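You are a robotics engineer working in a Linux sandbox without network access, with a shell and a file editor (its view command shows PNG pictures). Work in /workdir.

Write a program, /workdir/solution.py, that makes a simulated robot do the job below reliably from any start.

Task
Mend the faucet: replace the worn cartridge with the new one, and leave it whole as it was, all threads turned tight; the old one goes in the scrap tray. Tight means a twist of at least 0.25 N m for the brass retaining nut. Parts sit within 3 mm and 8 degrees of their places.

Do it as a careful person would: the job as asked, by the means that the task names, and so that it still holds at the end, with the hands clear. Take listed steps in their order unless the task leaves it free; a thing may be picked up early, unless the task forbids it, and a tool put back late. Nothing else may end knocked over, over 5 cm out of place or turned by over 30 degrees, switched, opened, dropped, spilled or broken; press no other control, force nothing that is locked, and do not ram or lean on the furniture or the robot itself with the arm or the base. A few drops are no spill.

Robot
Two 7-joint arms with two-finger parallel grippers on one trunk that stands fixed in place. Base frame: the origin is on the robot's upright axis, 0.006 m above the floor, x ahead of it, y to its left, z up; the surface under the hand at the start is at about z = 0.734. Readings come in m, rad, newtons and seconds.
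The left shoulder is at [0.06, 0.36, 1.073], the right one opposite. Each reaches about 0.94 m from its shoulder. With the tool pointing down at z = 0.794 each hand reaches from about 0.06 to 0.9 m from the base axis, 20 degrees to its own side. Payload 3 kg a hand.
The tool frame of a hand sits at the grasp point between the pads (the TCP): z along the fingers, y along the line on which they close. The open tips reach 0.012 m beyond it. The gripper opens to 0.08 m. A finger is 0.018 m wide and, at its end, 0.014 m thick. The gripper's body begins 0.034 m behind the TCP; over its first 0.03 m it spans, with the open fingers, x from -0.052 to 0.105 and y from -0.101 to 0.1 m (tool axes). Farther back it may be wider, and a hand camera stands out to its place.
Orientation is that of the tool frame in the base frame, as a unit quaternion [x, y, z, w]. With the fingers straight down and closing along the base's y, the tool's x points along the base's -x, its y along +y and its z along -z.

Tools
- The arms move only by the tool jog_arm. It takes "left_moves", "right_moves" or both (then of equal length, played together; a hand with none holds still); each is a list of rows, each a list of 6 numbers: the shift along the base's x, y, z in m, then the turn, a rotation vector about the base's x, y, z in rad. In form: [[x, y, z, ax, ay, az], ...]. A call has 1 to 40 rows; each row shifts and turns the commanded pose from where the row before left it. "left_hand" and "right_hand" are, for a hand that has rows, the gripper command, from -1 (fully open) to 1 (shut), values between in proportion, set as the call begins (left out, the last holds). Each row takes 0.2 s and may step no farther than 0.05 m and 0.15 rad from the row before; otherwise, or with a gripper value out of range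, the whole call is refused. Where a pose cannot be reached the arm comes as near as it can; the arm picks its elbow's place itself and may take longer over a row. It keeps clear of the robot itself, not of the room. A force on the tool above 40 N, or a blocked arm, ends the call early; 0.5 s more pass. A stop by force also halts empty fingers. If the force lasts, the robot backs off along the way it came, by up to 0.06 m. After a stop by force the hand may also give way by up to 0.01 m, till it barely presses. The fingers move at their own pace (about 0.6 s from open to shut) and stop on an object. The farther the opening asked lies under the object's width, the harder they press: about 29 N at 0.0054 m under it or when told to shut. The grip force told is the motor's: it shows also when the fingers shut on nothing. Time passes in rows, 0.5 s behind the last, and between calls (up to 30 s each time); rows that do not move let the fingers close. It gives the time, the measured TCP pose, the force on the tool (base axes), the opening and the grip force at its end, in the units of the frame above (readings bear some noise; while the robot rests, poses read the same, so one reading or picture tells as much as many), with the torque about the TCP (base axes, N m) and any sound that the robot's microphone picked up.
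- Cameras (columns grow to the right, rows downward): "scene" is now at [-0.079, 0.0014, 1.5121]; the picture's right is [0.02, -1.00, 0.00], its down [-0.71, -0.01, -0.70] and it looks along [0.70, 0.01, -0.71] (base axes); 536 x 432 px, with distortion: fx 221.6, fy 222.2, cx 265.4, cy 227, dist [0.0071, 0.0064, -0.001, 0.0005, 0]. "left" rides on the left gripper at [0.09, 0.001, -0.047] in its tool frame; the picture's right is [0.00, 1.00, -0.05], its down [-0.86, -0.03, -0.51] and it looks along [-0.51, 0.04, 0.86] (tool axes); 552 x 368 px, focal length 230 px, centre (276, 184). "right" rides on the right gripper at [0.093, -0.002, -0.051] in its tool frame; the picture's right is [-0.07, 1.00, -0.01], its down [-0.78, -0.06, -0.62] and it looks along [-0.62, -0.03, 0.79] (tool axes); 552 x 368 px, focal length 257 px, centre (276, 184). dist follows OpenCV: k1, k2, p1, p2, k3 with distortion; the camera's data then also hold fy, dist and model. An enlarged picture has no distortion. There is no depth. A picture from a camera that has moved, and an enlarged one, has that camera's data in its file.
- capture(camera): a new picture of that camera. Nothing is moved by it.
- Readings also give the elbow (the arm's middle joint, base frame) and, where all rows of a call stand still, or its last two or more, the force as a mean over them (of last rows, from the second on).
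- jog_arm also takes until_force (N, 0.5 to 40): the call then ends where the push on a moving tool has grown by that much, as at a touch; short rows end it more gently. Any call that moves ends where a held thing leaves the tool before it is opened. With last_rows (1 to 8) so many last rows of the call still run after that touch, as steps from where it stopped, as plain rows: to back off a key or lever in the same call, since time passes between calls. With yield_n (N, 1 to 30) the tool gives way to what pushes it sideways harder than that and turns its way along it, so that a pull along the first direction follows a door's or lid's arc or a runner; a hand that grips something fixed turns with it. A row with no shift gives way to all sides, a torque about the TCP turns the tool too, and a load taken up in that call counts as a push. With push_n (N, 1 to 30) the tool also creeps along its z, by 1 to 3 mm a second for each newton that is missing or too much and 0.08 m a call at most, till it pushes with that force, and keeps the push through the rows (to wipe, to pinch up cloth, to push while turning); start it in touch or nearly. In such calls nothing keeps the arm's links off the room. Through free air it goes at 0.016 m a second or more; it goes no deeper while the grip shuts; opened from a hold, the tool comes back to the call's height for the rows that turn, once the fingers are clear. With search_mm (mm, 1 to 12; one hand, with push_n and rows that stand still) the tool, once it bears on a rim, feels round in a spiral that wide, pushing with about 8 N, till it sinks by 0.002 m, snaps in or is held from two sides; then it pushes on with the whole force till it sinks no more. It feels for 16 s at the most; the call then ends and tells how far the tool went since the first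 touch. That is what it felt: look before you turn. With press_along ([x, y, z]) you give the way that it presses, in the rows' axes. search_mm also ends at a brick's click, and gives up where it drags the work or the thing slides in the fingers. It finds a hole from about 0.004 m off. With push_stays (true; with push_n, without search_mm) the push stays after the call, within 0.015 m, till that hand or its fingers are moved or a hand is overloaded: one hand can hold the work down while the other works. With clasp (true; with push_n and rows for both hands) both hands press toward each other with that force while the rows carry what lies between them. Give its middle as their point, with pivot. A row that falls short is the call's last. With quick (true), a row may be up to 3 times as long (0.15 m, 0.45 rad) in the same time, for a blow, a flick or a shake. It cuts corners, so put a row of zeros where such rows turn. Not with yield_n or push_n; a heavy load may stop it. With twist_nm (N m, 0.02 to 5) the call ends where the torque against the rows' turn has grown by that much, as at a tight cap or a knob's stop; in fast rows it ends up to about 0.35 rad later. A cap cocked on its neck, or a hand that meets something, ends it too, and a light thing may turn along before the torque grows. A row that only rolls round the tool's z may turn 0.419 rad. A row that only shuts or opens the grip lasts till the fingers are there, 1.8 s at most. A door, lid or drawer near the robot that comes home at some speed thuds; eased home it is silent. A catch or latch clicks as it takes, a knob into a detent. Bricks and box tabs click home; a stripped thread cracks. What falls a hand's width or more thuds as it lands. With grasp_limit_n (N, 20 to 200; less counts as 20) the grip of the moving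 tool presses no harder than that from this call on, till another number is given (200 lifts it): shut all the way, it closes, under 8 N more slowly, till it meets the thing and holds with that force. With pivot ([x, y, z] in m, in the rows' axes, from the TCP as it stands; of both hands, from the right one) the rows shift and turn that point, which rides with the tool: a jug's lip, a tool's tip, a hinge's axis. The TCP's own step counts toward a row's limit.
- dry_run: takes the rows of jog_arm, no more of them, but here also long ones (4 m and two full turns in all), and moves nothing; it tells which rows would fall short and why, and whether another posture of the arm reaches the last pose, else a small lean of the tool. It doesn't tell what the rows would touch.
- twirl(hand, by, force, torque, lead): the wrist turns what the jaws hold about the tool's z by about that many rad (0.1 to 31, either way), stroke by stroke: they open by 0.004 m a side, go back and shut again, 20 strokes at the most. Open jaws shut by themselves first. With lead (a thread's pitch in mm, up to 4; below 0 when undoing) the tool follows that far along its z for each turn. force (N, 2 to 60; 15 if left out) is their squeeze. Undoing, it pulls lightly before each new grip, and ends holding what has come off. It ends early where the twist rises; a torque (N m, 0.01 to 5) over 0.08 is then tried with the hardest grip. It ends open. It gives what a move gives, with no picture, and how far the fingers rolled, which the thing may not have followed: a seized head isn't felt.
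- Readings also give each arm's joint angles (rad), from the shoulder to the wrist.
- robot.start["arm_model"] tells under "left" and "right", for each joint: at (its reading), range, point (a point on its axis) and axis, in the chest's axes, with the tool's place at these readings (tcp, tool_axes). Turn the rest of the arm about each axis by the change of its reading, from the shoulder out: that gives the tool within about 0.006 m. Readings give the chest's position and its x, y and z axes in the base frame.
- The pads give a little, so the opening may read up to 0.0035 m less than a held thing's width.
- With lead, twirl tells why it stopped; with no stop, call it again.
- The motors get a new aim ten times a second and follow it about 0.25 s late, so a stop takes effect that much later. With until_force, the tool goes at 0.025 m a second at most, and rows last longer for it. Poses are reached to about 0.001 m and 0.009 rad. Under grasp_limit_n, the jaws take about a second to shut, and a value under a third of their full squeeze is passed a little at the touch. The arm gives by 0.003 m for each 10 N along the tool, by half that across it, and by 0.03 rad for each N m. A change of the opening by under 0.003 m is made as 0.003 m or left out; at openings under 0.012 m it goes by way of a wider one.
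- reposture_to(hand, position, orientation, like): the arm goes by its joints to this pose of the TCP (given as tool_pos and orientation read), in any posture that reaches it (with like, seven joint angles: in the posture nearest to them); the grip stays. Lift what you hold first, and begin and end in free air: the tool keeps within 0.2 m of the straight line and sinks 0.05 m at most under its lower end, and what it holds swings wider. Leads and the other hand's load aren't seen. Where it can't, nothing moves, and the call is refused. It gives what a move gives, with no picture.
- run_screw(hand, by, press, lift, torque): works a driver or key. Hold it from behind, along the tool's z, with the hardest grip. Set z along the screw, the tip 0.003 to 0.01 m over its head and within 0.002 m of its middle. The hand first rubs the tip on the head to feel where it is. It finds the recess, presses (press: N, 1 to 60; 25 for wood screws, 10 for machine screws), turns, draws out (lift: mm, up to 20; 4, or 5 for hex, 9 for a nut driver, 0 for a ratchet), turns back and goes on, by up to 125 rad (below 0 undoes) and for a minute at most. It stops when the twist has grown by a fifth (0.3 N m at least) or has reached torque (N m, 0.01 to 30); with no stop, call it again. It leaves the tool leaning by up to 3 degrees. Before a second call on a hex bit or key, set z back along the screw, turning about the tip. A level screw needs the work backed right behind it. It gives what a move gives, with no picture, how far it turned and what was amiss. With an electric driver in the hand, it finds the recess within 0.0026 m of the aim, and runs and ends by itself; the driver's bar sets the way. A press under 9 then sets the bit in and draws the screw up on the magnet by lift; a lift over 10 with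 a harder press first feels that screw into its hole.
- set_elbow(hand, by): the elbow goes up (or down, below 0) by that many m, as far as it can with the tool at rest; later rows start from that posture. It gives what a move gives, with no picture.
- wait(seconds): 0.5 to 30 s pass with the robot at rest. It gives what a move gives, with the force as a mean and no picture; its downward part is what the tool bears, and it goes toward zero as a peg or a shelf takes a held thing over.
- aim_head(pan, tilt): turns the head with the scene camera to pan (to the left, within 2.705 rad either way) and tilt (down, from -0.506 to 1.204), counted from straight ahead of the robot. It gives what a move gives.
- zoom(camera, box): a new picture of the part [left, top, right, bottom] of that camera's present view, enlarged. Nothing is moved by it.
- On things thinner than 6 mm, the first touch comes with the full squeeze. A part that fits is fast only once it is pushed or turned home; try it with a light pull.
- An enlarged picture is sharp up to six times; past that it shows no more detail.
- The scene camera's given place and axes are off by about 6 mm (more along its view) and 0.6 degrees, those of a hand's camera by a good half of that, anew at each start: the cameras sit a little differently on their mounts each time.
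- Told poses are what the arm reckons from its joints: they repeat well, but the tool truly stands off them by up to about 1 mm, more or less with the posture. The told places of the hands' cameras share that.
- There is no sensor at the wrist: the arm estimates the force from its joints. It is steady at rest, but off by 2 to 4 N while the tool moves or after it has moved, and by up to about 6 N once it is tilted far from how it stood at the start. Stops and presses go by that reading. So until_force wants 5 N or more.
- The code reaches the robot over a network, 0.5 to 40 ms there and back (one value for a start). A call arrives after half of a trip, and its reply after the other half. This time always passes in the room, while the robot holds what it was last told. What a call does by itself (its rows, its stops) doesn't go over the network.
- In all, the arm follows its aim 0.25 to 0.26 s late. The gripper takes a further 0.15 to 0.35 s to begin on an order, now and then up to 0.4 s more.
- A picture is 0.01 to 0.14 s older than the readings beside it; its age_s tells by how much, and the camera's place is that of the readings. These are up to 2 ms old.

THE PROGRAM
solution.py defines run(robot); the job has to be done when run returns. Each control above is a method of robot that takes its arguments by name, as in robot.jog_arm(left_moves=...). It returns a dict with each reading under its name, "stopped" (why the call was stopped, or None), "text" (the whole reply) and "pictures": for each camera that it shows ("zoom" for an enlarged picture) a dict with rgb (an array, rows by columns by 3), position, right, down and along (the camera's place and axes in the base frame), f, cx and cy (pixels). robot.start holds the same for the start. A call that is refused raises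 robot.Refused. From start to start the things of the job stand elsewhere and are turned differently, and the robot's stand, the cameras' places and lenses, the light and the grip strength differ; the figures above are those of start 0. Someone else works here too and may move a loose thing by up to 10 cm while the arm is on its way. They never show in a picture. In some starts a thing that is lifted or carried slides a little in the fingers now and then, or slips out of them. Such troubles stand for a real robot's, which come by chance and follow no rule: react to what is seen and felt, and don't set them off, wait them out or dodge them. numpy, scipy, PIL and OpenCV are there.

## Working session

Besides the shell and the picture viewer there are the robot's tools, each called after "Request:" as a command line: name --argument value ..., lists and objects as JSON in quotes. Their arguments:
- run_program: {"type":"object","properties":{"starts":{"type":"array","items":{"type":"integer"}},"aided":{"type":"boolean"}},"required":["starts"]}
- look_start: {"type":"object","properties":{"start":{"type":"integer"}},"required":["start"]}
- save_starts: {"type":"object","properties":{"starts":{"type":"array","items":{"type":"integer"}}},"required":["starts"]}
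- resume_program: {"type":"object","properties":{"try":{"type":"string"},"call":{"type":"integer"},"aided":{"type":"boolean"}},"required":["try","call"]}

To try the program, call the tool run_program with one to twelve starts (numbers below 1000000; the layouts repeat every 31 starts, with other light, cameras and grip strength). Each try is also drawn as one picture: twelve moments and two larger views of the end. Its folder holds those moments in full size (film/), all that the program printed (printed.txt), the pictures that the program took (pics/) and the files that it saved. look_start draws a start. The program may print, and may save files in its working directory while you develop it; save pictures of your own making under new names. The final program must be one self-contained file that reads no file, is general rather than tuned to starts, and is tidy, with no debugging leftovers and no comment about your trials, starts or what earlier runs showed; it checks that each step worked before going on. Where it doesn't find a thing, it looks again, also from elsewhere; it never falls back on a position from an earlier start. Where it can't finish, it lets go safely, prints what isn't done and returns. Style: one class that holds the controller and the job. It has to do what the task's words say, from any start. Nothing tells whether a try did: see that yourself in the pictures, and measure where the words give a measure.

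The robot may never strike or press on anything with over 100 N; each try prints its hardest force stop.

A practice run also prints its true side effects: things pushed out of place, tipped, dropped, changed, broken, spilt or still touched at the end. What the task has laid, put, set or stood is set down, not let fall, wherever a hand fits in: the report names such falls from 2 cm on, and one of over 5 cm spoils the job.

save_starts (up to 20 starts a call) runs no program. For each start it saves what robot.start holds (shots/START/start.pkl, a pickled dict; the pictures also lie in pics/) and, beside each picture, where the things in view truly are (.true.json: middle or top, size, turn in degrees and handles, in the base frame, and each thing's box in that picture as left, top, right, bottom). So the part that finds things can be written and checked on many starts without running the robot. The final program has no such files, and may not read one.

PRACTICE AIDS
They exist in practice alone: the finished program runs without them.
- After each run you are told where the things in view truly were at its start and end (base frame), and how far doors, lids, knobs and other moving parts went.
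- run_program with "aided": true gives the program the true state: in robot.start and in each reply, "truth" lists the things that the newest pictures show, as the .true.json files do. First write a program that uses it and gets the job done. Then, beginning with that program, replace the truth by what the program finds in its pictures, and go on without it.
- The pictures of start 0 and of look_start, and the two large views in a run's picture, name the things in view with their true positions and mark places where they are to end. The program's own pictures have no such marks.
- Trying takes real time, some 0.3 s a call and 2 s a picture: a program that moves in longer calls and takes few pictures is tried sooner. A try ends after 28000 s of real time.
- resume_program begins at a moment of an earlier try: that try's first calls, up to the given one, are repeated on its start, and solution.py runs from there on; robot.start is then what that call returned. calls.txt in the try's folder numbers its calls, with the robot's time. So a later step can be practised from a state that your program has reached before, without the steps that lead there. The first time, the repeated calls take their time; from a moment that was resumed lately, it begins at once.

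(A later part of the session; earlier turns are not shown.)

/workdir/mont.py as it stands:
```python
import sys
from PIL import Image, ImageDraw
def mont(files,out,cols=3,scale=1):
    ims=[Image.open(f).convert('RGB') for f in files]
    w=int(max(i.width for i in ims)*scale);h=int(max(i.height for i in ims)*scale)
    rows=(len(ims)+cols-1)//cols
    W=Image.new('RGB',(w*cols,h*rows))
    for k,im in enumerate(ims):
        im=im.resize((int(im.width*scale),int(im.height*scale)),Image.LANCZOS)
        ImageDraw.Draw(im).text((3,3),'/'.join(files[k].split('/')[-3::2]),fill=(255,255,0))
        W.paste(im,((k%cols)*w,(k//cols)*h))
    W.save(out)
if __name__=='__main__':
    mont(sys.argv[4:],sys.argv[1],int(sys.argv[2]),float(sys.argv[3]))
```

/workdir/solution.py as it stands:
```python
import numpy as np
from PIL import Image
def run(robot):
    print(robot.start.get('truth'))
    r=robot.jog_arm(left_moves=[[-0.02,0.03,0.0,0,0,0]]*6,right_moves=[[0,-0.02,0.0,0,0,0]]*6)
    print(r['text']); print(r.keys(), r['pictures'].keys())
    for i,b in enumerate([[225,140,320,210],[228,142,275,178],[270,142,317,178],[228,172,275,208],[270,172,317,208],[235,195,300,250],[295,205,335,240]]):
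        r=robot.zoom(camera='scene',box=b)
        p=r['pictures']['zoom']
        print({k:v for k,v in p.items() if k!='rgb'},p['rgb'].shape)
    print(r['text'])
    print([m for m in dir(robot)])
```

View /workdir/pics/m.png

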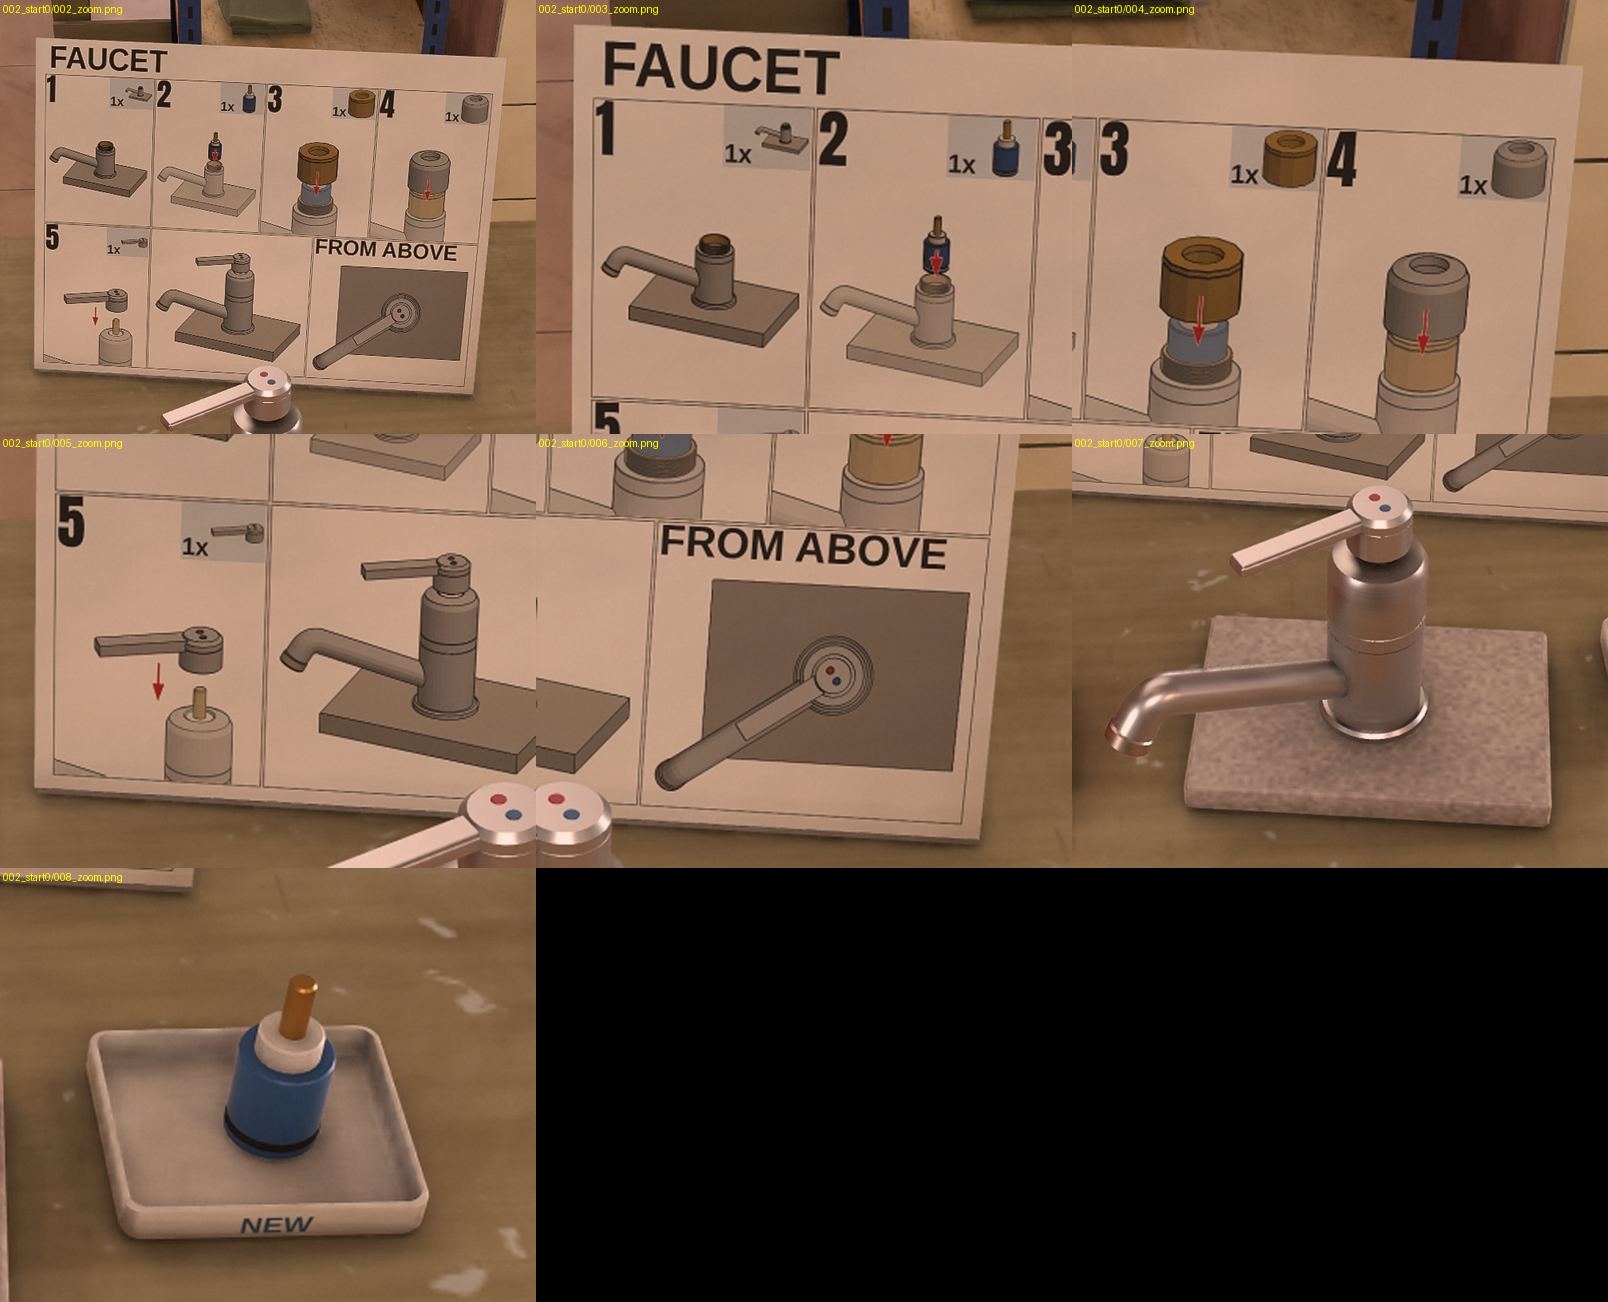

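```bash
cd /workdir; mkdir -p dev
cat > dev/base.py <<'EOF'
import numpy as np, json
from scipy.spatial.transform import Rotation as Rot
np.set_printoptions(precision=4,suppress=True,linewidth=200)
def down(yaw):
    return Rot.from_euler('z',yaw)*Rot.from_quat([0,1,0,0])
class B:
    def __init__(s,robot):
        s.r=robot; s.last=dict(robot.start); s.truth={}
        s.note(robot.start)
        s.cmd={h:(np.array(s.last[h+'_tool_pos']),Rot.from_quat(s.last[h+'_orientation'])) for h in('left','right')}
    def note(s,r):
        s.last.update(r)
        for t in r.get('truth') or []:
            if 'centre' in t: s.truth[t['name']]=t
        return r
    def pos(s,h): return np.array(s.last[h+'_tool_pos'])
    def rot(s,h): return Rot.from_quat(s.last[h+'_orientation'])
    def yaw(s,h):
        x=s.rot(h).apply([-1,0,0]); return np.arctan2(x[1],x[0])
    def show(s,h,tag,r):
        extra=[l for l in r['text'].split('\n') if not l.startswith(('left_','right_','left joints','right joints','chest','head','time_s'))]
        print(tag,'t',r.get('time_s'),'p',s.pos(h),'yaw %.1f'%np.degrees(s.yaw(h)),'F',r.get(h+'_wrist_force'),'T',r.get(h+'_torque'),'w',r.get(h+'_grip_width'),r.get(h+'_finger_force'),'|',r['stopped'],extra)
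    def jog(s,h,rows,grip=None,tag='jog',**k):
        a={h+'_moves':[list(map(float,x)) for x in rows]}
        if grip is not None: a[h+'_hand']=float(grip)
        r=s.note(s.r.jog_arm(**a,**k)); s.show(h,tag,r); return r
    def go(s,h,p,R=None,step=0.04,rstep=0.14,grip=None,tag='go',**k):
        p0,R0=s.pos(h),s.rot(h)
        d=np.array(p)-p0; w=(R*R0.inv()).as_rotvec() if R is not None else np.zeros(3)
        n=int(min(40,max(1,np.ceil(np.linalg.norm(d)/step),np.ceil(np.linalg.norm(w)/rstep))))
        return s.jog(h,[np.r_[d,w]/n]*n,grip,tag,**k)
    def grip(s,h,width,**k):
        return s.jog(h,[[0]*6]*2,1-width/0.04,'grip',**k)
    def cap(s,c):
        return s.note(s.r.capture(camera=c))['pictures'][c]
    def cam(s,c):
        if c=='scene': return s.scene
        p0=s.mount[c]; R=s.rot(c)
        return dict(p0,position=s.pos(c)+R.apply(p0['position']),**{k:R.apply(p0[k]) for k in('right','down','along')})
    def setup(s):
        s.mount={}
        for c in('left','right','scene'):
            p=s.r.start['pictures'].get(c) or s.cap(c)
            if c=='scene': s.scene=p; continue
            Ri=s.rot(c).inv()
            s.mount[c]=dict(p,position=Ri.apply(p['position']-s.pos(c)),**{k:Ri.apply(p[k]) for k in('right','down','along')})
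    def zoom(s,c,P,half):
        p=s.cam(c); d=np.array(P)-p['position']; z=d@p['along']
        u=p['cx']+p['f']*(d@p['right'])/z; v=p['cy']+p['f']*(d@p['down'])/z
        H,W=p['rgb'].shape[:2]; hh=min(half*p['f']/z,H/2); hw=hh*W/H
        u=np.clip(u,hw,W-hw); v=np.clip(v,hh,H-hh)
        r=s.note(s.r.zoom(camera=c,box=[int(round(x)) for x in(u-hw,v-hh,u+hw,v+hh)]))
        for t in r.get('truth') or []:
            if 'centre' in t and t['name'] not in('faucet leaflet','red bumper box','scrap tray','white parts tray'): print('    T',t['name'],t['centre'],t['size'],t['yaw'],t['tilt'],t['foot_top_z'])
        return r['pictures']['zoom']
EOF
cat > dev/e1.py <<'EOF'
def run(robot):
    b=B(robot); b.setup(); h='right'
    ax=np.array(b.truth['dome cover']['centre'][:2]); lv=b.truth['faucet lever']; top=lv['foot_top_z'][1]
    yaw=np.radians(lv['yaw']+35)
    b.go('left',[0.45,0.40,1.1])
    b.go(h,[*ax,top+0.10],down(yaw),grip=-0.4)
    b.go(h,[*ax,top+0.10],down(yaw))
    b.cap(h); b.zoom(h,[*ax,top],0.03)
    b.go(h,[*ax,top-0.012],down(yaw),step=0.02)
    b.go(h,[*ax,top-0.012],down(yaw),step=0.02)
    b.grip(h,0)
    b.cap(h); b.zoom('scene',[*ax,top-0.05],0.12)
    for i in range(12):
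        b.jog(h,[[0,0,0.001,0,0,0]]*2+[[0]*6]*2,tag='pull')
    b.zoom('scene',[*ax,top-0.05],0.12)
    b.jog(h,[[0,0,0.005,0,0,0]]*4,tag='pull')
    b.cap(h);b.zoom('scene',[*ax,top-0.05],0.12)
EOF
cat dev/base.py dev/e1.py > solution.py
```

```text
(no output)
```

Request:
run_program --starts '[0]' --aided true

```text
start 0: the program ran to its end; ended at 26 s after 26 calls; force stops 0; side effects: fc lever is still touched; picture: runs/003_start0/film.png
truly, at the start (base frame, m): kitchen faucet middle [0.631, 0.008, 0.794], turned -92.0 degrees; new cartridge middle [0.692, -0.226, 0.777], turned -162.0 degrees; dome cover middle [0.647, -0.014, 0.854], turned -92.0 degrees; faucet lever middle [0.629, 0.017, 0.895], turned -92.0 degrees; scrap tray top [0.623, 0.239, 0.738], turned -80.0 degrees; scrap tray middle [0.623, 0.239, 0.752], turned -80.0 degrees; red bumper box middle [0.512, -0.374, 0.746], turned -72.0 degrees
truly, at the end (base frame, m): kitchen faucet middle [0.631, 0.008, 0.794], turned -92.0 degrees; new cartridge middle [0.692, -0.226, 0.777], turned -162.0 degrees; dome cover middle [0.647, -0.014, 0.854], turned -92.0 degrees; faucet lever middle [0.628, 0.016, 0.939], turned -93.0 degrees; worn cartridge middle [0.647, -0.014, 0.861], turned -92.0 degrees; scrap tray top [0.623, 0.239, 0.738], turned -80.0 degrees; white parts tray middle [0.686, -0.218, 0.743], turned -87.0 degrees; faucet leaflet middle [0.945, -0.008, 0.867], turned -93.0 degrees; scrap tray middle [0.623, 0.239, 0.752], turned -80.0 degrees; red bumper box middle [0.512, -0.374, 0.746], turned -72.0 degrees
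6, 0.895] [0.095, 0.075, 0.027] -92.0 0 [0.881, 0.908]
    T worn cartridge [0.647, -0.014, 0.861] [0.037, 0.037, 0.077] -92.0 0 [0.823, 0.9]
pull t 10.3 p [ 0.6468 -0.0142  0.8985] yaw -57.0 F [1.5, -0.7, -2.9] T [0.12, 0.03, -0.05] w 0.035 28.9 | None []
pull t 11.6 p [ 0.6467 -0.014   0.9006] yaw -57.0 F [1.5, 1.3, -2.2] T [-0.23, 0.07, 0.02] w 0.035 28.7 | None []
pull t 12.9 p [ 0.6468 -0.014   0.9025] yaw -57.0 F [1.2, 0.3, -2.7] T [-0.07, -0.02, 0.02] w 0.035 28.3 | None []
pull t 14.2 p [ 0.6469 -0.0142  0.9045] yaw -57.0 F [0.5, -0.2, -2.4] T [0.03, -0.02, 0.01] w 0.035 29.0 | None []
pull t 15.6 p [ 0.6467 -0.0141  0.9066] yaw -57.0 F [1.8, -0.1, -2.7] T [0.05, 0.08, 0.04] w 0.035 28.6 | None []
pull t 16.9 p [ 0.6468 -0.0144  0.9083] yaw -57.0 F [1.1, -0.1, -3.2] T [0.02, 0.01, -0.03] w 0.035 29.5 | None []
pull t 18.2 p [ 0.6469 -0.0142  0.9104] yaw -57.0 F [0.7, 0.8, -3.4] T [-0.03, 0.09, 0.12] w 0.035 28.8 | None []
pull t 19.5 p [ 0.6467 -0.0142  0.9127] yaw -57.0 F [0.9, -0.2, -2.7] T [0.05, -0.02, 0.05] w 0.035 29.2 | None []
pull t 20.8 p [ 0.6468 -0.0142  0.9148] yaw -57.0 F [0.6, -0.3, -3.0] T [0.02, 0.03, -0.04] w 0.035 28.9 | None []
pull t 22.1 p [ 0.6468 -0.0142  0.9164] yaw -57.0 F [0.1, -1.1, -2.6] T [0.08, -0.13, 0.05] w 0.035 29.0 | None []
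pull t 23.4 p [ 0.6466 -0.0146  0.9186] yaw -57.0 F [2.0, 0.6, -3.1] T [-0.11, 0.0, 0.08] w 0.035 29.0 | None []
pull t 24.8 p [ 0.6466 -0.0146  0.9203] yaw -57.0 F [2.3, 0.7, -3.9] T [-0.11, 0.14, 0.09] w 0.035 29.2 | None []
    T kitchen faucet [0.631, 0.008, 0.794] [0.251, 0.181, 0.119] -92.0 0 [0.734, 0.853]
    T new cartridge [0.692, -0.226, 0.777] [0.037, 0.037, 0.077] -162.0 0 [0.738, 0.815]
    T dome cover [0.647, -0.014, 0.854] [0.056, 0.056, 0.042] -92.0 0 [0.833, 0.875]
    T faucet lever [0.628, 0.016, 0.919] [0.095, 0.075, 0.027] -93.0 0 [0.905, 0.932]
    T worn cartridge [0.647, -0.014, 0.861] [0.037, 0.037, 0.077] -92.0 0 [0.823, 0.9]
pull t 26.1 p [ 0.6465 -0.0149  0.9408] yaw -57.0 F [0.7, -0.3, -3.0] T [0.06, 0.11, 0.08] w 0.035 29.0 | None []
    T kitchen faucet [0.631, 0.008, 0.794] [0.251, 0.181, 0.119] -92.0 0 [0.734, 0.853]
    T new cartridge [0.692, -0.226, 0.777] [0.037, 0.037, 0.077] -162.0 0 [0.738, 0.815]
    T dome cover [0.647, -0.014, 0.854] [0.056, 0.056, 0.042] -92.0 0 [0.833, 0.875]
    T faucet lever [0.628, 0.016, 0.939] [0.095, 0.075, 0.027] -93.0 0 [0.926, 0.953]
    T worn cartridge [0.647, -0.014, 0.861] [0.037, 0.037, 0.077] -92.0 0 [0.823, 0.9]
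```

```bash
cd /workdir; grep -v '    T' runs/003_start0/printed.txt | head -7; cat runs/003_start0/calls.txt | tail -3; python3 mont.py pics/m.png 3 1 $(ls runs/003_start0/pics/*.png | grep -v 000_)
```

```text
go t 1.9 p [0.4493 0.4003 1.0994] yaw -0.1 F [0.1, 0.1, 1.0] T [-0.15, 0.03, 0.12] w 0.0801 0.1 | None []
go t 4.2 p [ 0.6472 -0.0135  1.0091] yaw -57.2 F [0.1, -0.4, -0.3] T [0.01, 0.01, 0.02] w 0.056 0.0 | None []
go t 5.0 p [ 0.6469 -0.0135  1.009 ] yaw -56.5 F [0.6, -0.3, -0.5] T [0.08, 0.01, 0.1] w 0.056 0.0 | None []
go t 6.7 p [ 0.6473 -0.014   0.8969] yaw -57.0 F [0.1, -0.7, -1.2] T [0.05, -0.03, 0.06] w 0.056 0.0 | None []
go t 7.4 p [ 0.6465 -0.0143  0.8967] yaw -57.0 F [0.8, -0.8, -1.5] T [0.13, 0.04, 0.01] w 0.056 0.0 | None []
grip t 8.9 p [ 0.6467 -0.014   0.8964] yaw -57.0 F [0.9, 1.0, -1.4] T [0.06, -0.14, 0.04] w 0.035 29.1 | None ['heard: pop']
pull t 10.3 p [ 0.6468 -0.0142  0.8985] yaw -57.0 F [1.5, -0.7, -2.9] T [0.12, 0.03, -0.05] w 0.035 28.9 | None []
24 26.1 s jog_arm
25 26.1 s capture
26 26.1 s zoom
```

View /workdir/pics/m.png

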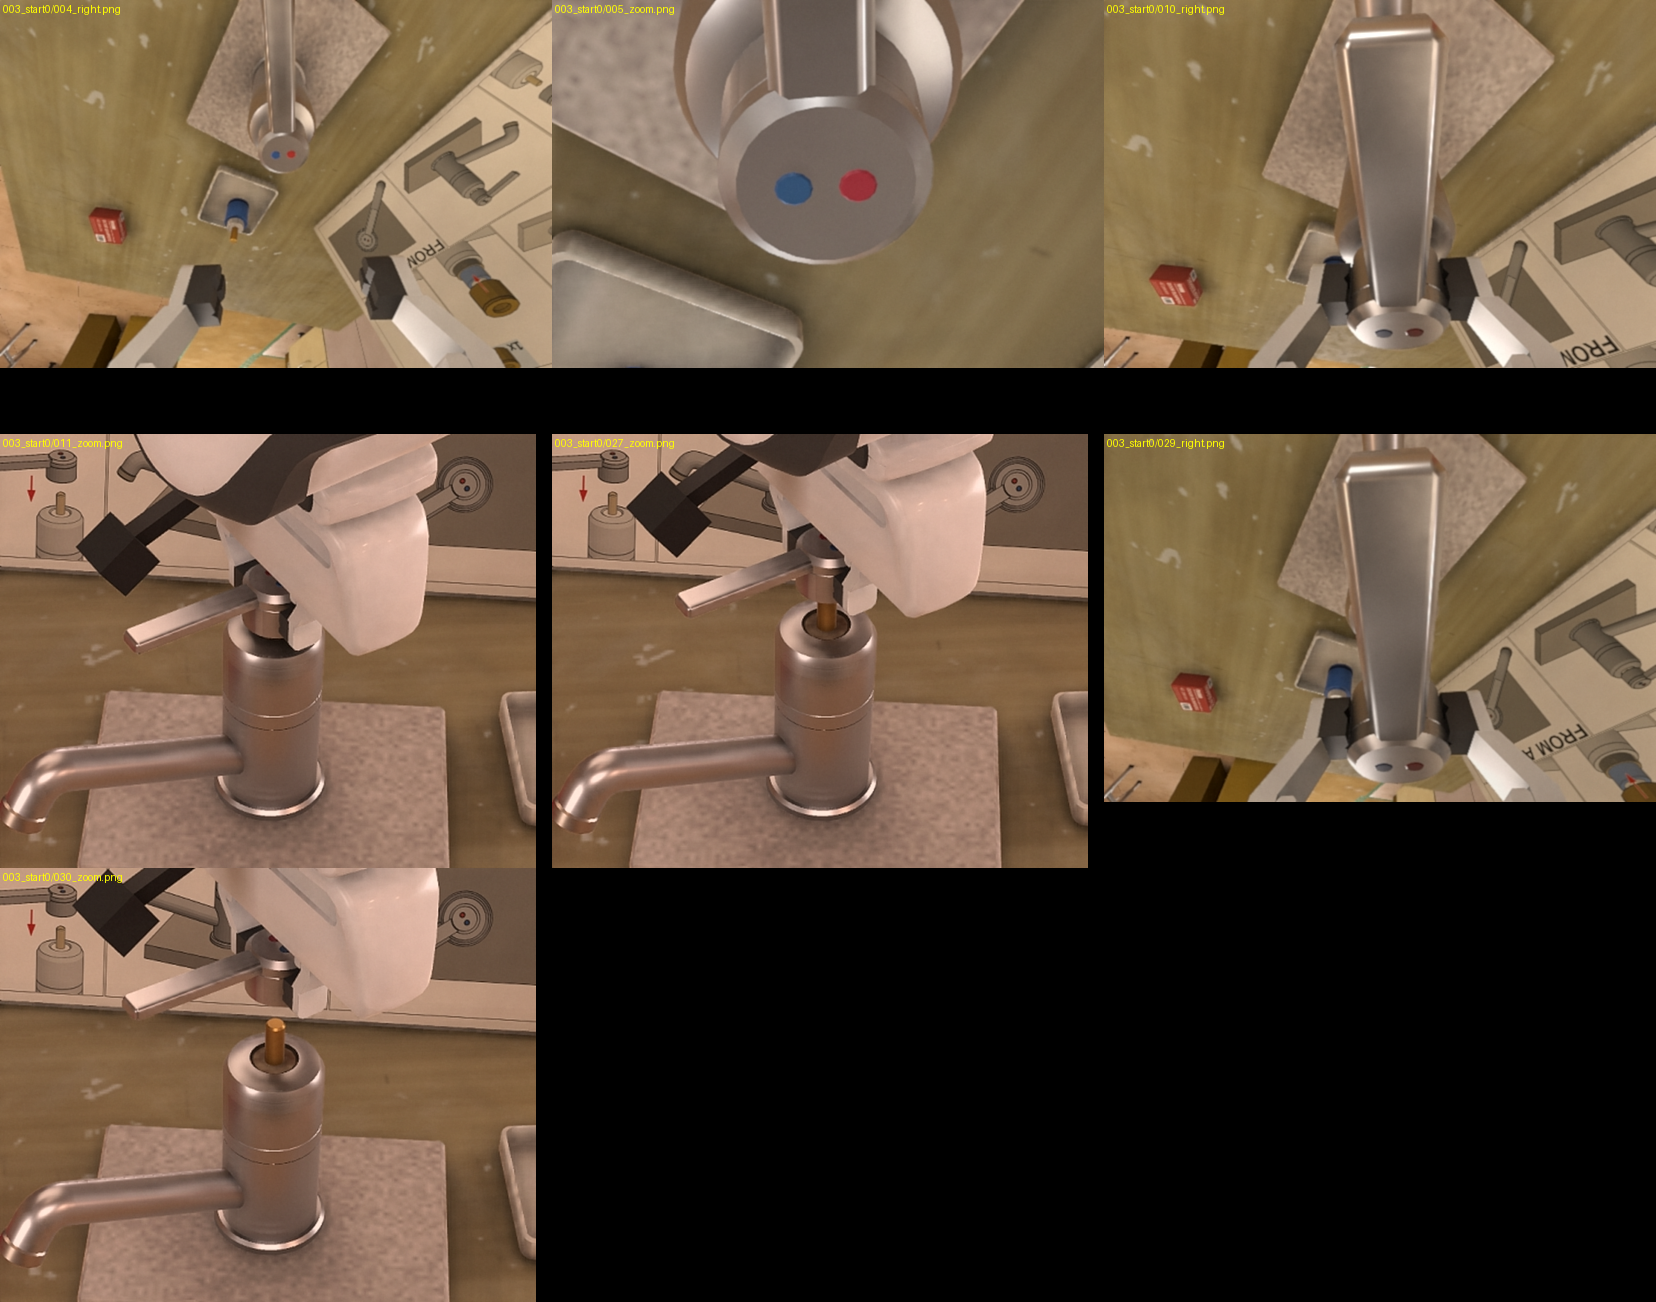

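```bash
cd /workdir; cat > dev/e2.py <<'EOF'
def run(robot):
    b=B(robot); b.setup(); h='right'
    ax=np.array([0.647,-0.014]); T=0.734
    yaw=np.radians(-57)
    P=[0.50,-0.20]
    b.go(h,[*P,0.95],down(yaw))
    b.go(h,[*P,T+0.015+0.01],down(yaw),step=0.02)
    b.jog(h,[[0,0,-0.001,0,0,0]]*14,until_force=5)
    b.grip(h,0.06)
    b.jog(h,[[0,0,0.02,0,0,0]]*6)
    b.cap(h); b.zoom('scene',[*P,T],0.08)
    b.go(h,[*P,0.98],down(0),grip=-1)
    b.go(h,[*ax,0.98],down(0))
    b.zoom(h,[*ax,0.88],0.04)
    b.go(h,[*ax,0.869],down(0),step=0.02)
    b.grip(h,0)
    b.cap(h)
    for i in range(4):
        b.jog(h,[[0,0,0.001,0,0,0]]*2+[[0]*6]*2,tag='pull')
    b.zoom('scene',[*ax,0.85],0.12)
EOF
cat dev/base.py dev/e2.py > solution.py
```

```text
(no output)
```

Request:
resume_program --try "003_start0" --call 26 --aided true

```text
start 0: the program ran to its end; ended at 50 s after 21 calls; force stops 0; side effects: fc dome is still touched; picture: runs/004_start0/film.png
truly, at the start (base frame, m): kitchen faucet middle [0.631, 0.008, 0.794], turned -92.0 degrees; new cartridge middle [0.692, -0.226, 0.777], turned -162.0 degrees; dome cover middle [0.647, -0.014, 0.854], turned -92.0 degrees; faucet lever middle [0.629, 0.017, 0.895], turned -92.0 degrees; scrap tray top [0.623, 0.239, 0.738], turned -80.0 degrees; scrap tray middle [0.623, 0.239, 0.752], turned -80.0 degrees; red bumper box middle [0.512, -0.374, 0.746], turned -72.0 degrees
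truly, at the end (base frame, m): kitchen faucet middle [0.631, 0.008, 0.794], turned -92.0 degrees; new cartridge middle [0.692, -0.226, 0.777], turned -162.0 degrees; brass retaining nut middle [0.647, -0.014, 0.852], turned -92.0 degrees; dome cover middle [0.647, -0.015, 0.862], turned -92.0 degrees; faucet lever middle [0.481, -0.168, 0.743], turned -93.0 degrees; worn cartridge middle [0.647, -0.014, 0.861], turned -92.0 degrees; scrap tray top [0.623, 0.239, 0.738], turned -80.0 degrees; white parts tray middle [0.686, -0.218, 0.743], turned -87.0 degrees; scrap tray middle [0.623, 0.239, 0.752], turned -80.0 degrees; faucet leaflet middle [0.945, -0.008, 0.867], turned -93.0 degrees; red bumper box middle [0.512, -0.374, 0.746], turned -72.0 degrees
5    -0.2008  0.8698] yaw -57.1 F [0.2, -1.1, -2.6] T [0.16, 0.05, -0.09] w 0.0598 0.0 | None []
    T kitchen faucet [0.631, 0.008, 0.794] [0.251, 0.181, 0.119] -92.0 0 [0.734, 0.853]
    T new cartridge [0.692, -0.226, 0.777] [0.037, 0.037, 0.077] -162.0 0 [0.738, 0.815]
    T dome cover [0.647, -0.014, 0.854] [0.056, 0.056, 0.042] -92.0 0 [0.833, 0.875]
    T faucet lever [0.481, -0.168, 0.743] [0.095, 0.075, 0.027] -93.0 13 [0.716, 0.77]
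    T worn cartridge [0.647, -0.014, 0.861] [0.037, 0.037, 0.077] -92.0 0 [0.823, 0.9]
go t 39.9 p [ 0.5006 -0.1999  0.9798] yaw 0.0 F [0.9, -1.7, -1.0] T [0.17, 0.03, -0.01] w 0.0801 0.0 | None []
go t 41.6 p [ 0.6462 -0.0136  0.9798] yaw -0.2 F [0.1, 0.1, -1.4] T [0.01, -0.03, 0.0] w 0.0801 0.1 | None []
    T kitchen faucet [0.631, 0.008, 0.794] [0.251, 0.181, 0.119] -92.0 0 [0.734, 0.853]
    T new cartridge [0.692, -0.226, 0.777] [0.037, 0.037, 0.077] -162.0 0 [0.738, 0.815]
    T brass retaining nut [0.647, -0.014, 0.852] [0.05, 0.05, 0.034] -92.0 0 [0.835, 0.869]
    T dome cover [0.647, -0.014, 0.854] [0.056, 0.056, 0.042] -92.0 0 [0.833, 0.875]
    T faucet lever [0.481, -0.168, 0.743] [0.095, 0.075, 0.027] -93.0 13 [0.716, 0.77]
    T worn cartridge [0.647, -0.014, 0.861] [0.037, 0.037, 0.077] -92.0 0 [0.823, 0.9]
go t 43.4 p [ 0.6475 -0.0146  0.8694] yaw -0.2 F [0.9, -1.2, -1.0] T [0.18, 0.03, 0.01] w 0.0801 0.1 | None []
grip t 45.2 p [ 0.6474 -0.0144  0.8691] yaw 0.2 F [0.7, -0.7, 0.0] T [0.01, 0.08, 0.03] w 0.0553 29.3 | None []
pull t 46.5 p [ 0.6474 -0.0144  0.8691] yaw 0.2 F [1.1, -0.2, -5.4] T [0.03, 0.04, 0.02] w 0.0553 28.8 | None []
pull t 47.8 p [ 0.6474 -0.0144  0.8691] yaw 0.2 F [1.1, -0.1, -11.3] T [0.03, 0.05, 0.04] w 0.0553 29.2 | None []
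pull t 49.1 p [ 0.6472 -0.0149  0.8749] yaw 0.2 F [0.9, -0.6, -1.2] T [-0.06, -0.02, 0.02] w 0.0553 28.6 | None ['heard: pop']
pull t 50.5 p [ 0.6471 -0.0152  0.8769] yaw 0.2 F [1.2, -0.9, -0.7] T [0.04, 0.11, 0.06] w 0.0553 28.8 | None []
    T kitchen faucet [0.631, 0.008, 0.794] [0.251, 0.181, 0.119] -92.0 0 [0.734, 0.853]
    T new cartridge [0.692, -0.226, 0.777] [0.037, 0.037, 0.077] -162.0 0 [0.738, 0.815]
    T brass retaining nut [0.647, -0.014, 0.852] [0.05, 0.05, 0.034] -92.0 0 [0.835, 0.869]
    T dome cover [0.647, -0.015, 0.862] [0.056, 0.056, 0.042] -92.0 0 [0.841, 0.883]
    T faucet lever [0.481, -0.168, 0.743] [0.095, 0.075, 0.027] -93.0 13 [0.716, 0.77]
    T worn cartridge [0.647, -0.014, 0.861] [0.037, 0.037, 0.077] -92.0 0 [0.823, 0.9]
```

```bash
cd /workdir; grep -v '    T' runs/004_start0/printed.txt | head -5; tail -2 runs/004_start0/calls.txt; cat > dev/e3.py <<'EOF'
def run(robot):
    b=B(robot); b.setup(); h='right'
    ax=np.array([0.6472,-0.0144]); T=0.734
    b.jog(h,[[0,0,0.01,0,0,0]]*9)
    b.cap(h)
    P=[0.48,-0.05]
    b.go(h,[*P,0.96],down(0))
    b.go(h,[*P,T+0.036+0.01],down(0),step=0.02)
    b.jog(h,[[0,0,-0.001,0,0,0]]*14,until_force=5)
    b.grip(h,0.08)
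    b.go(h,[*P,0.98],down(0),grip=-1)
    b.go(h,[*ax,0.98],down(0))
    b.zoom(h,[*ax,0.87],0.04)
    b.zoom('scene',[*ax,0.85],0.12)
    b.go(h,[*ax,0.869],down(0),step=0.02)
    b.go(h,[*ax,0.869],down(0),step=0.02)
    b.grip(h,0)
    b.cap(h)
    r=b.note(robot.twirl(hand=h,by=-20,force=30,torque=1.0,lead=-2)); b.show(h,'twirl',r)
    b.cap(h)
    b.zoom('scene',[*ax,0.85],0.12)
EOF
cat dev/base.py dev/e3.py > solution.py
```

```text
go t 28.7 p [ 0.5003 -0.1992  0.9498] yaw -57.0 F [2.1, 1.3, -1.4] T [-0.17, 0.26, 0.1] w 0.035 29.5 | None []
go t 31.9 p [ 0.5007 -0.2002  0.7585] yaw -57.1 F [1.2, 0.0, -2.7] T [0.0, -0.06, 0.07] w 0.035 28.9 | None []
jog t 34.7 p [ 0.5004 -0.2009  0.7495] yaw -57.1 F [-0.6, -1.1, 0.5] T [0.01, -0.07, 0.06] w 0.035 28.9 | stopped in row 11 (right hand): the force on the tool changed by as much as was asked; the commanded pose now lies on the row's line, as far along as the tool got ["stopped in row 11 (right hand): the force on the tool changed by as much as was asked; the commanded pose now lies on the row's line, as far along as the tool got"]
grip t 36.0 p [ 0.5004 -0.2009  0.7495] yaw -57.1 F [-0.5, -1.2, 0.8] T [0.02, -0.09, 0.06] w 0.0598 0.1 | None []
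jog t 37.8 p [ 0.5    -0.2008  0.8698] yaw -57.1 F [0.2, -1.1, -2.6] T [0.16, 0.05, -0.09] w 0.0598 0.0 | None []
46 50.5 s jog_arm
47 50.5 s zoom
```

Request:
resume_program --try "004_start0" --call 47 --aided true

```text
start 0: the program ran to its end; ended at 133 s after 20 calls; force stops 0; side effects: fc nut is still touched; picture: runs/005_start0/film.png
truly, at the start (base frame, m): kitchen faucet middle [0.631, 0.008, 0.794], turned -92.0 degrees; new cartridge middle [0.692, -0.226, 0.777], turned -162.0 degrees; dome cover middle [0.647, -0.014, 0.854], turned -92.0 degrees; faucet lever middle [0.629, 0.017, 0.895], turned -92.0 degrees; scrap tray top [0.623, 0.239, 0.738], turned -80.0 degrees; scrap tray middle [0.623, 0.239, 0.752], turned -80.0 degrees; red bumper box middle [0.512, -0.374, 0.746], turned -72.0 degrees
truly, at the end (base frame, m): kitchen faucet middle [0.631, 0.008, 0.794], turned -92.0 degrees; new cartridge middle [0.692, -0.226, 0.777], turned -162.0 degrees; brass retaining nut middle [0.647, -0.015, 0.861], turned 157.0 degrees; dome cover middle [0.48, -0.049, 0.755], turned -93.0 degrees; faucet lever middle [0.481, -0.168, 0.743], turned -93.0 degrees; worn cartridge middle [0.647, -0.014, 0.861], turned -92.0 degrees; scrap tray top [0.623, 0.239, 0.738], turned -80.0 degrees; white parts tray middle [0.686, -0.218, 0.743], turned -87.0 degrees; scrap tray middle [0.623, 0.239, 0.752], turned -80.0 degrees; faucet leaflet middle [0.945, -0.008, 0.867], turned -93.0 degrees; red bumper box middle [0.512, -0.374, 0.746], turned -72.0 degrees
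t 61.2 p [ 0.48   -0.0493  0.7697] yaw 0.2 F [0.4, -0.5, -0.7] T [0.04, -0.06, 0.06] w 0.0801 0.1 | None []
go t 63.0 p [ 0.4803 -0.0498  0.9801] yaw 0.2 F [0.7, -1.2, -1.8] T [0.09, -0.01, 0.02] w 0.0801 0.0 | None []
go t 64.5 p [ 0.6477 -0.0146  0.9803] yaw -0.3 F [0.6, 0.7, -0.6] T [-0.07, -0.01, 0.04] w 0.0801 0.1 | None []
    T kitchen faucet [0.631, 0.008, 0.794] [0.251, 0.181, 0.119] -92.0 0 [0.734, 0.853]
    T new cartridge [0.692, -0.226, 0.777] [0.037, 0.037, 0.077] -162.0 0 [0.738, 0.815]
    T brass retaining nut [0.647, -0.014, 0.852] [0.05, 0.05, 0.034] -92.0 0 [0.835, 0.869]
    T dome cover [0.48, -0.049, 0.755] [0.056, 0.056, 0.042] -93.0 0 [0.734, 0.776]
    T faucet lever [0.481, -0.168, 0.743] [0.095, 0.075, 0.027] -93.0 13 [0.716, 0.77]
    T worn cartridge [0.647, -0.014, 0.861] [0.037, 0.037, 0.077] -92.0 0 [0.823, 0.9]
    T kitchen faucet [0.631, 0.008, 0.794] [0.251, 0.181, 0.119] -92.0 0 [0.734, 0.853]
    T new cartridge [0.692, -0.226, 0.777] [0.037, 0.037, 0.077] -162.0 0 [0.738, 0.815]
    T brass retaining nut [0.647, -0.014, 0.852] [0.05, 0.05, 0.034] -92.0 0 [0.835, 0.869]
    T dome cover [0.48, -0.049, 0.755] [0.056, 0.056, 0.042] -93.0 0 [0.734, 0.776]
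    T faucet lever [0.481, -0.168, 0.743] [0.095, 0.075, 0.027] -93.0 13 [0.716, 0.77]
    T worn cartridge [0.647, -0.014, 0.861] [0.037, 0.037, 0.077] -92.0 0 [0.823, 0.9]
go t 66.2 p [ 0.6469 -0.014   0.8682] yaw 0.2 F [1.4, -0.1, -0.8] T [-0.03, 0.06, 0.06] w 0.0801 0.2 | None []
go t 66.9 p [ 0.6468 -0.0151  0.8694] yaw 0.2 F [1.7, 0.5, -0.8] T [-0.12, 0.11, 0.07] w 0.0801 0.1 | None []
grip t 68.8 p [ 0.647  -0.0144  0.8689] yaw -0.1 F [2.0, 0.2, -0.6] T [-0.09, 0.2, 0.22] w 0.0493 29.4 | None []
twirl t 133.1 p [ 0.6472 -0.0149  0.879 ] yaw -109.6 F [0.4, -0.1, -1.5] T [-0.01, -0.03, 0.0] w 0.0493 29.5 | it has come off its thread and is still held ['fingers rolled: -16.93', 'strokes: 6', 'stopped: it has come off its thread and is still held']
    T kitchen faucet [0.631, 0.008, 0.794] [0.251, 0.181, 0.119] -92.0 0 [0.734, 0.853]
    T new cartridge [0.692, -0.226, 0.777] [0.037, 0.037, 0.077] -162.0 0 [0.738, 0.815]
    T brass retaining nut [0.647, -0.015, 0.861] [0.05, 0.05, 0.034] 157.0 0 [0.843, 0.878]
    T dome cover [0.48, -0.049, 0.755] [0.056, 0.056, 0.042] -93.0 0 [0.734, 0.776]
    T faucet lever [0.481, -0.168, 0.743] [0.095, 0.075, 0.027] -93.0 13 [0.716, 0.77]
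    T worn cartridge [0.647, -0.014, 0.861] [0.037, 0.037, 0.077] -92.0 0 [0.823, 0.9]
```

```bash
cd /workdir; tail -6 runs/005_start0/calls.txt; python3 mont.py pics/m.png 3 1 $(ls runs/004_start0/pics/*zoom.png | tail -3|head -2) $(ls runs/005_start0/pics/*.png | tail -6|head -4)
```

```text
62 66.9 s jog_arm
63 68.8 s jog_arm
64 68.8 s capture
65 133.1 s twirl
66 133.1 s capture
67 133.1 s zoom
```

View /workdir/pics/m.png

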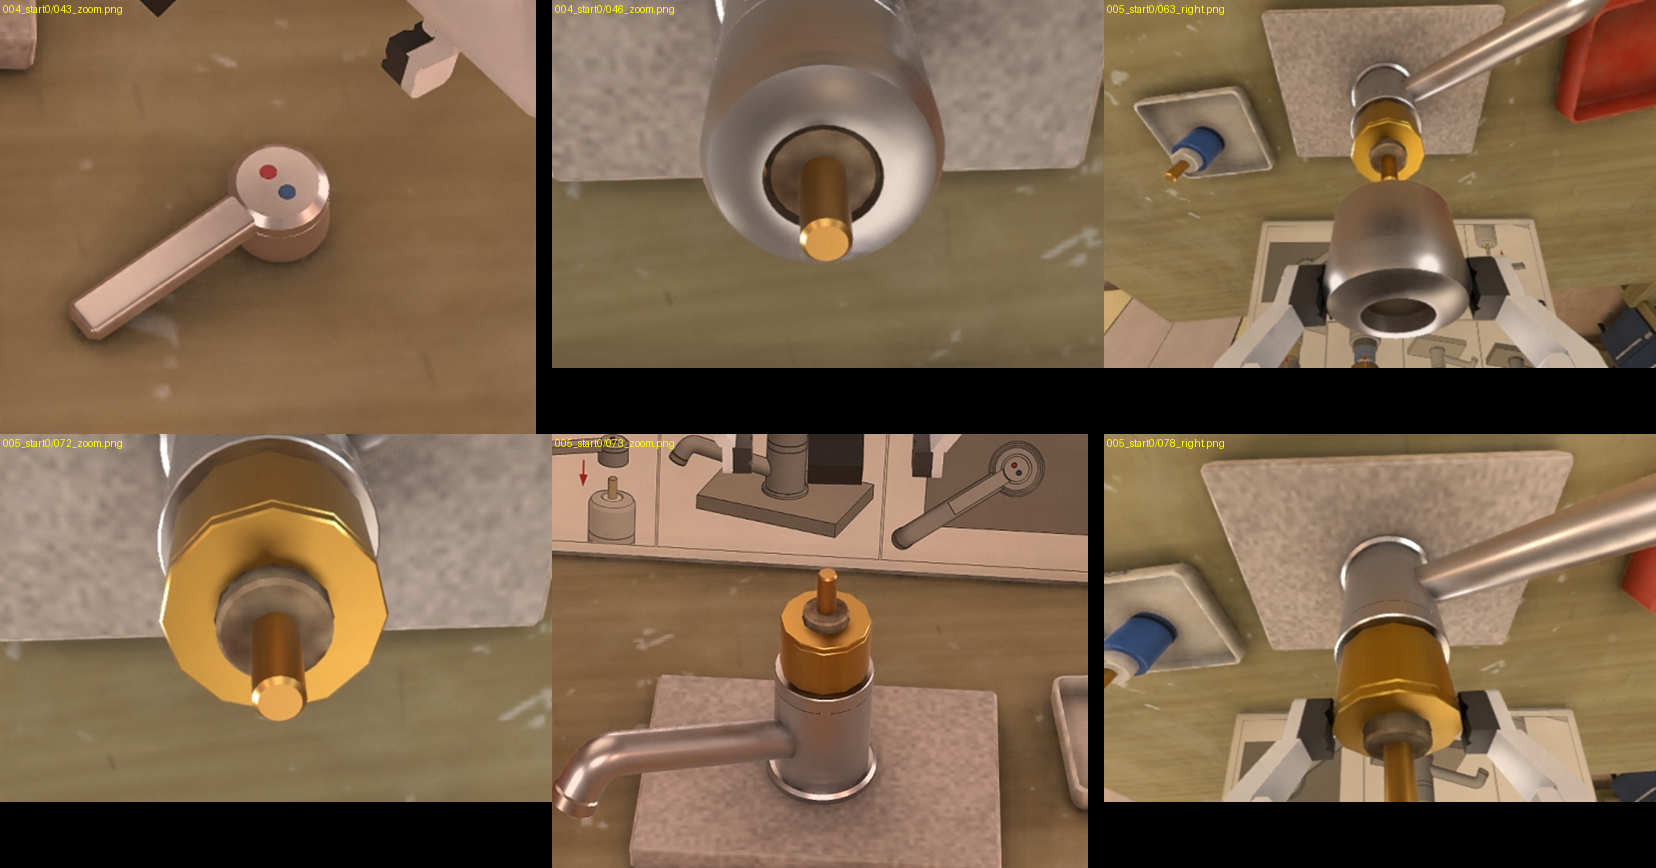

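```bash
cd /workdir; cat > dev/e4.py <<'EOF'
def run(robot):
    b=B(robot); b.setup(); h='right'
    ax=np.array([0.6472,-0.0144]); T=0.734
    b.jog(h,[[0,0,0.01,0,0,0]]*8)
    P=[0.56,-0.12]
    b.go(h,[*P,0.96],down(0))
    b.go(h,[*P,T+0.036+0.01],down(0),step=0.02)
    b.jog(h,[[0,0,-0.001,0,0,0]]*14,until_force=5)
    b.grip(h,0.08)
    b.go(h,[*P,0.98],down(0),grip=-1)
    b.go(h,[*ax,0.98],down(0))
    b.zoom(h,[*ax,0.87],0.04)
    b.zoom('scene',[*ax,0.85],0.08)
    b.go(h,[*ax,0.8695],down(0),step=0.02,grip=-0.4)
    b.grip(h,0)
    b.cap(h)
    for i in range(5):
        b.jog(h,[[0,0,0.001,0,0,0]]*2+[[0]*6]*2,tag='pull')
    b.jog(h,[[0,0,0.01,0,0,0]]*8)
    b.cap(h)
    b.zoom('scene',[*ax,0.88],0.08)
    P=[0.623,0.239]
    b.go(h,[*P,0.96],down(0.7))
    b.go(h,[*P,T+0.004+0.046+0.01],down(0.7),step=0.02)
    b.jog(h,[[0,0,-0.001,0,0,0]]*14,until_force=5)
    b.grip(h,0.055)
    b.go(h,[*P,0.96],down(0.7))
    b.go(h,[ax[0]+0.085,ax[1],0.96],down(0))
    b.zoom(h,[*ax,0.84],0.04)
    P=[0.692,-0.226]
    b.go(h,[*P,0.96],down(0))
    b.go(h,[*P,0.89],down(0))
    b.zoom(h,[*P,0.79],0.04)
    b.go(h,[*P,0.738+0.046],down(0),step=0.02)
    b.grip(h,0)
    b.cap(h)
    b.go(h,[*P,0.96],down(0))
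    b.cap(h)
    b.go(h,[0.6,-0.1,1.1],Rot.from_euler('x',1.5)*down(0))
    b.zoom('left',[0.6,-0.08,1.1],0.06)
    b.zoom('scene',[0.6,-0.08,1.1],0.06)
    b.go('left',[0.55,0.12,1.1],Rot.from_euler('x',-1.0)*down(-1.5))
    b.zoom('left',[0.6,-0.06,1.1],0.04)
EOF
cat dev/base.py dev/e4.py > solution.py
```

```text
(no output)
```

Request:
resume_program --try "005_start0" --call 67 --aided true

```text
start 0: the program ran to its end; ended at 171 s after 43 calls; force stops 0; side effects: fc nut was dropped, not set down; picture: runs/006_start0/film.png
truly, at the start (base frame, m): kitchen faucet middle [0.631, 0.008, 0.794], turned -92.0 degrees; new cartridge middle [0.692, -0.226, 0.777], turned -162.0 degrees; dome cover middle [0.647, -0.014, 0.854], turned -92.0 degrees; faucet lever middle [0.629, 0.017, 0.895], turned -92.0 degrees; scrap tray top [0.623, 0.239, 0.738], turned -80.0 degrees; scrap tray middle [0.623, 0.239, 0.752], turned -80.0 degrees; red bumper box middle [0.512, -0.374, 0.746], turned -72.0 degrees
truly, at the end (base frame, m): kitchen faucet middle [0.631, 0.008, 0.794], turned -92.0 degrees; new cartridge middle [0.692, -0.226, 0.777], turned -162.0 degrees; brass retaining nut middle [0.597, -0.072, 0.772], turned 93.0 degrees; dome cover middle [0.48, -0.049, 0.755], turned -93.0 degrees; faucet lever middle [0.481, -0.168, 0.743], turned -93.0 degrees; worn cartridge middle [0.647, -0.014, 0.861], turned -92.0 degrees; scrap tray top [0.623, 0.239, 0.738], turned -80.0 degrees; white parts tray middle [0.686, -0.218, 0.743], turned -87.0 degrees; faucet leaflet middle [0.945, -0.008, 0.867], turned -93.0 degrees; scrap tray middle [0.623, 0.239, 0.752], turned -80.0 degrees; red bumper box middle [0.512, -0.374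, 0.746], turned -72.0 degrees
] w 0.0549 0.0 | None ['right hand out of reach, approached as far as the arm can: row 1 (row 1: joint 7 at its end (1 is at the shoulder); short by 0.019 m and 0.105 rad)']
grip t 166.7 p [ 0.627  -0.0413  1.0017] yaw -83.8 F [0.5, -2.0, -0.9] T [0.22, 0.04, 0.01] w 0.0 23.0 | None []
go t 167.4 p [ 0.627  -0.0412  1.0017] yaw -83.8 F [0.4, -2.1, -1.0] T [0.23, 0.04, 0.01] w 0.0 22.9 | None ['right hand out of reach, approached as far as the arm can: row 1 (row 1: joint 7 at its end (1 is at the shoulder); short by 0.018 m and 0.14 rad)']
go t 168.2 p [ 0.6273 -0.0413  1.002 ] yaw -83.8 F [-1.3, -0.7, -2.2] T [0.0, -0.13, 0.06] w 0.0 22.3 | None ['right hand out of reach, approached as far as the arm can: row 1 (row 1: joint 7 at its end (1 is at the shoulder); short by 0.007 m and 0.122 rad)']
    T kitchen faucet [0.631, 0.008, 0.794] [0.251, 0.181, 0.119] -92.0 0 [0.734, 0.853]
    T new cartridge [0.692, -0.226, 0.777] [0.037, 0.037, 0.077] -162.0 0 [0.738, 0.815]
    T brass retaining nut [0.597, -0.072, 0.772] [0.05, 0.05, 0.034] 93.0 180 [0.755, 0.789]
    T dome cover [0.48, -0.049, 0.755] [0.056, 0.056, 0.042] -93.0 0 [0.734, 0.776]
    T faucet lever [0.481, -0.168, 0.743] [0.095, 0.075, 0.027] -93.0 13 [0.716, 0.77]
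    T worn cartridge [0.647, -0.014, 0.861] [0.037, 0.037, 0.077] -92.0 0 [0.823, 0.9]
    T kitchen faucet [0.631, 0.008, 0.794] [0.251, 0.181, 0.119] -92.0 0 [0.734, 0.853]
    T new cartridge [0.692, -0.226, 0.777] [0.037, 0.037, 0.077] -162.0 0 [0.738, 0.815]
    T brass retaining nut [0.597, -0.072, 0.772] [0.05, 0.05, 0.034] 93.0 180 [0.755, 0.789]
    T dome cover [0.48, -0.049, 0.755] [0.056, 0.056, 0.042] -93.0 0 [0.734, 0.776]
    T faucet lever [0.481, -0.168, 0.743] [0.095, 0.075, 0.027] -93.0 13 [0.716, 0.77]
    T worn cartridge [0.647, -0.014, 0.861] [0.037, 0.037, 0.077] -92.0 0 [0.823, 0.9]
go t 171.3 p [0.5492 0.1198 1.1008] yaw -83.3 F [2.4, 2.8, 0.1] T [-0.27, 0.03, 0.06] w 0.0801 0.0 | None []
    T kitchen faucet [0.631, 0.008, 0.794] [0.251, 0.181, 0.119] -92.0 0 [0.734, 0.853]
    T new cartridge [0.692, -0.226, 0.777] [0.037, 0.037, 0.077] -162.0 0 [0.738, 0.815]
    T brass retaining nut [0.597, -0.072, 0.772] [0.05, 0.05, 0.034] 93.0 180 [0.755, 0.789]
    T dome cover [0.48, -0.049, 0.755] [0.056, 0.056, 0.042] -93.0 0 [0.734, 0.776]
    T faucet lever [0.481, -0.168, 0.743] [0.095, 0.075, 0.027] -93.0 13 [0.716, 0.77]
    T worn cartridge [0.647, -0.014, 0.861] [0.037, 0.037, 0.077] -92.0 0 [0.823, 0.9]
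```

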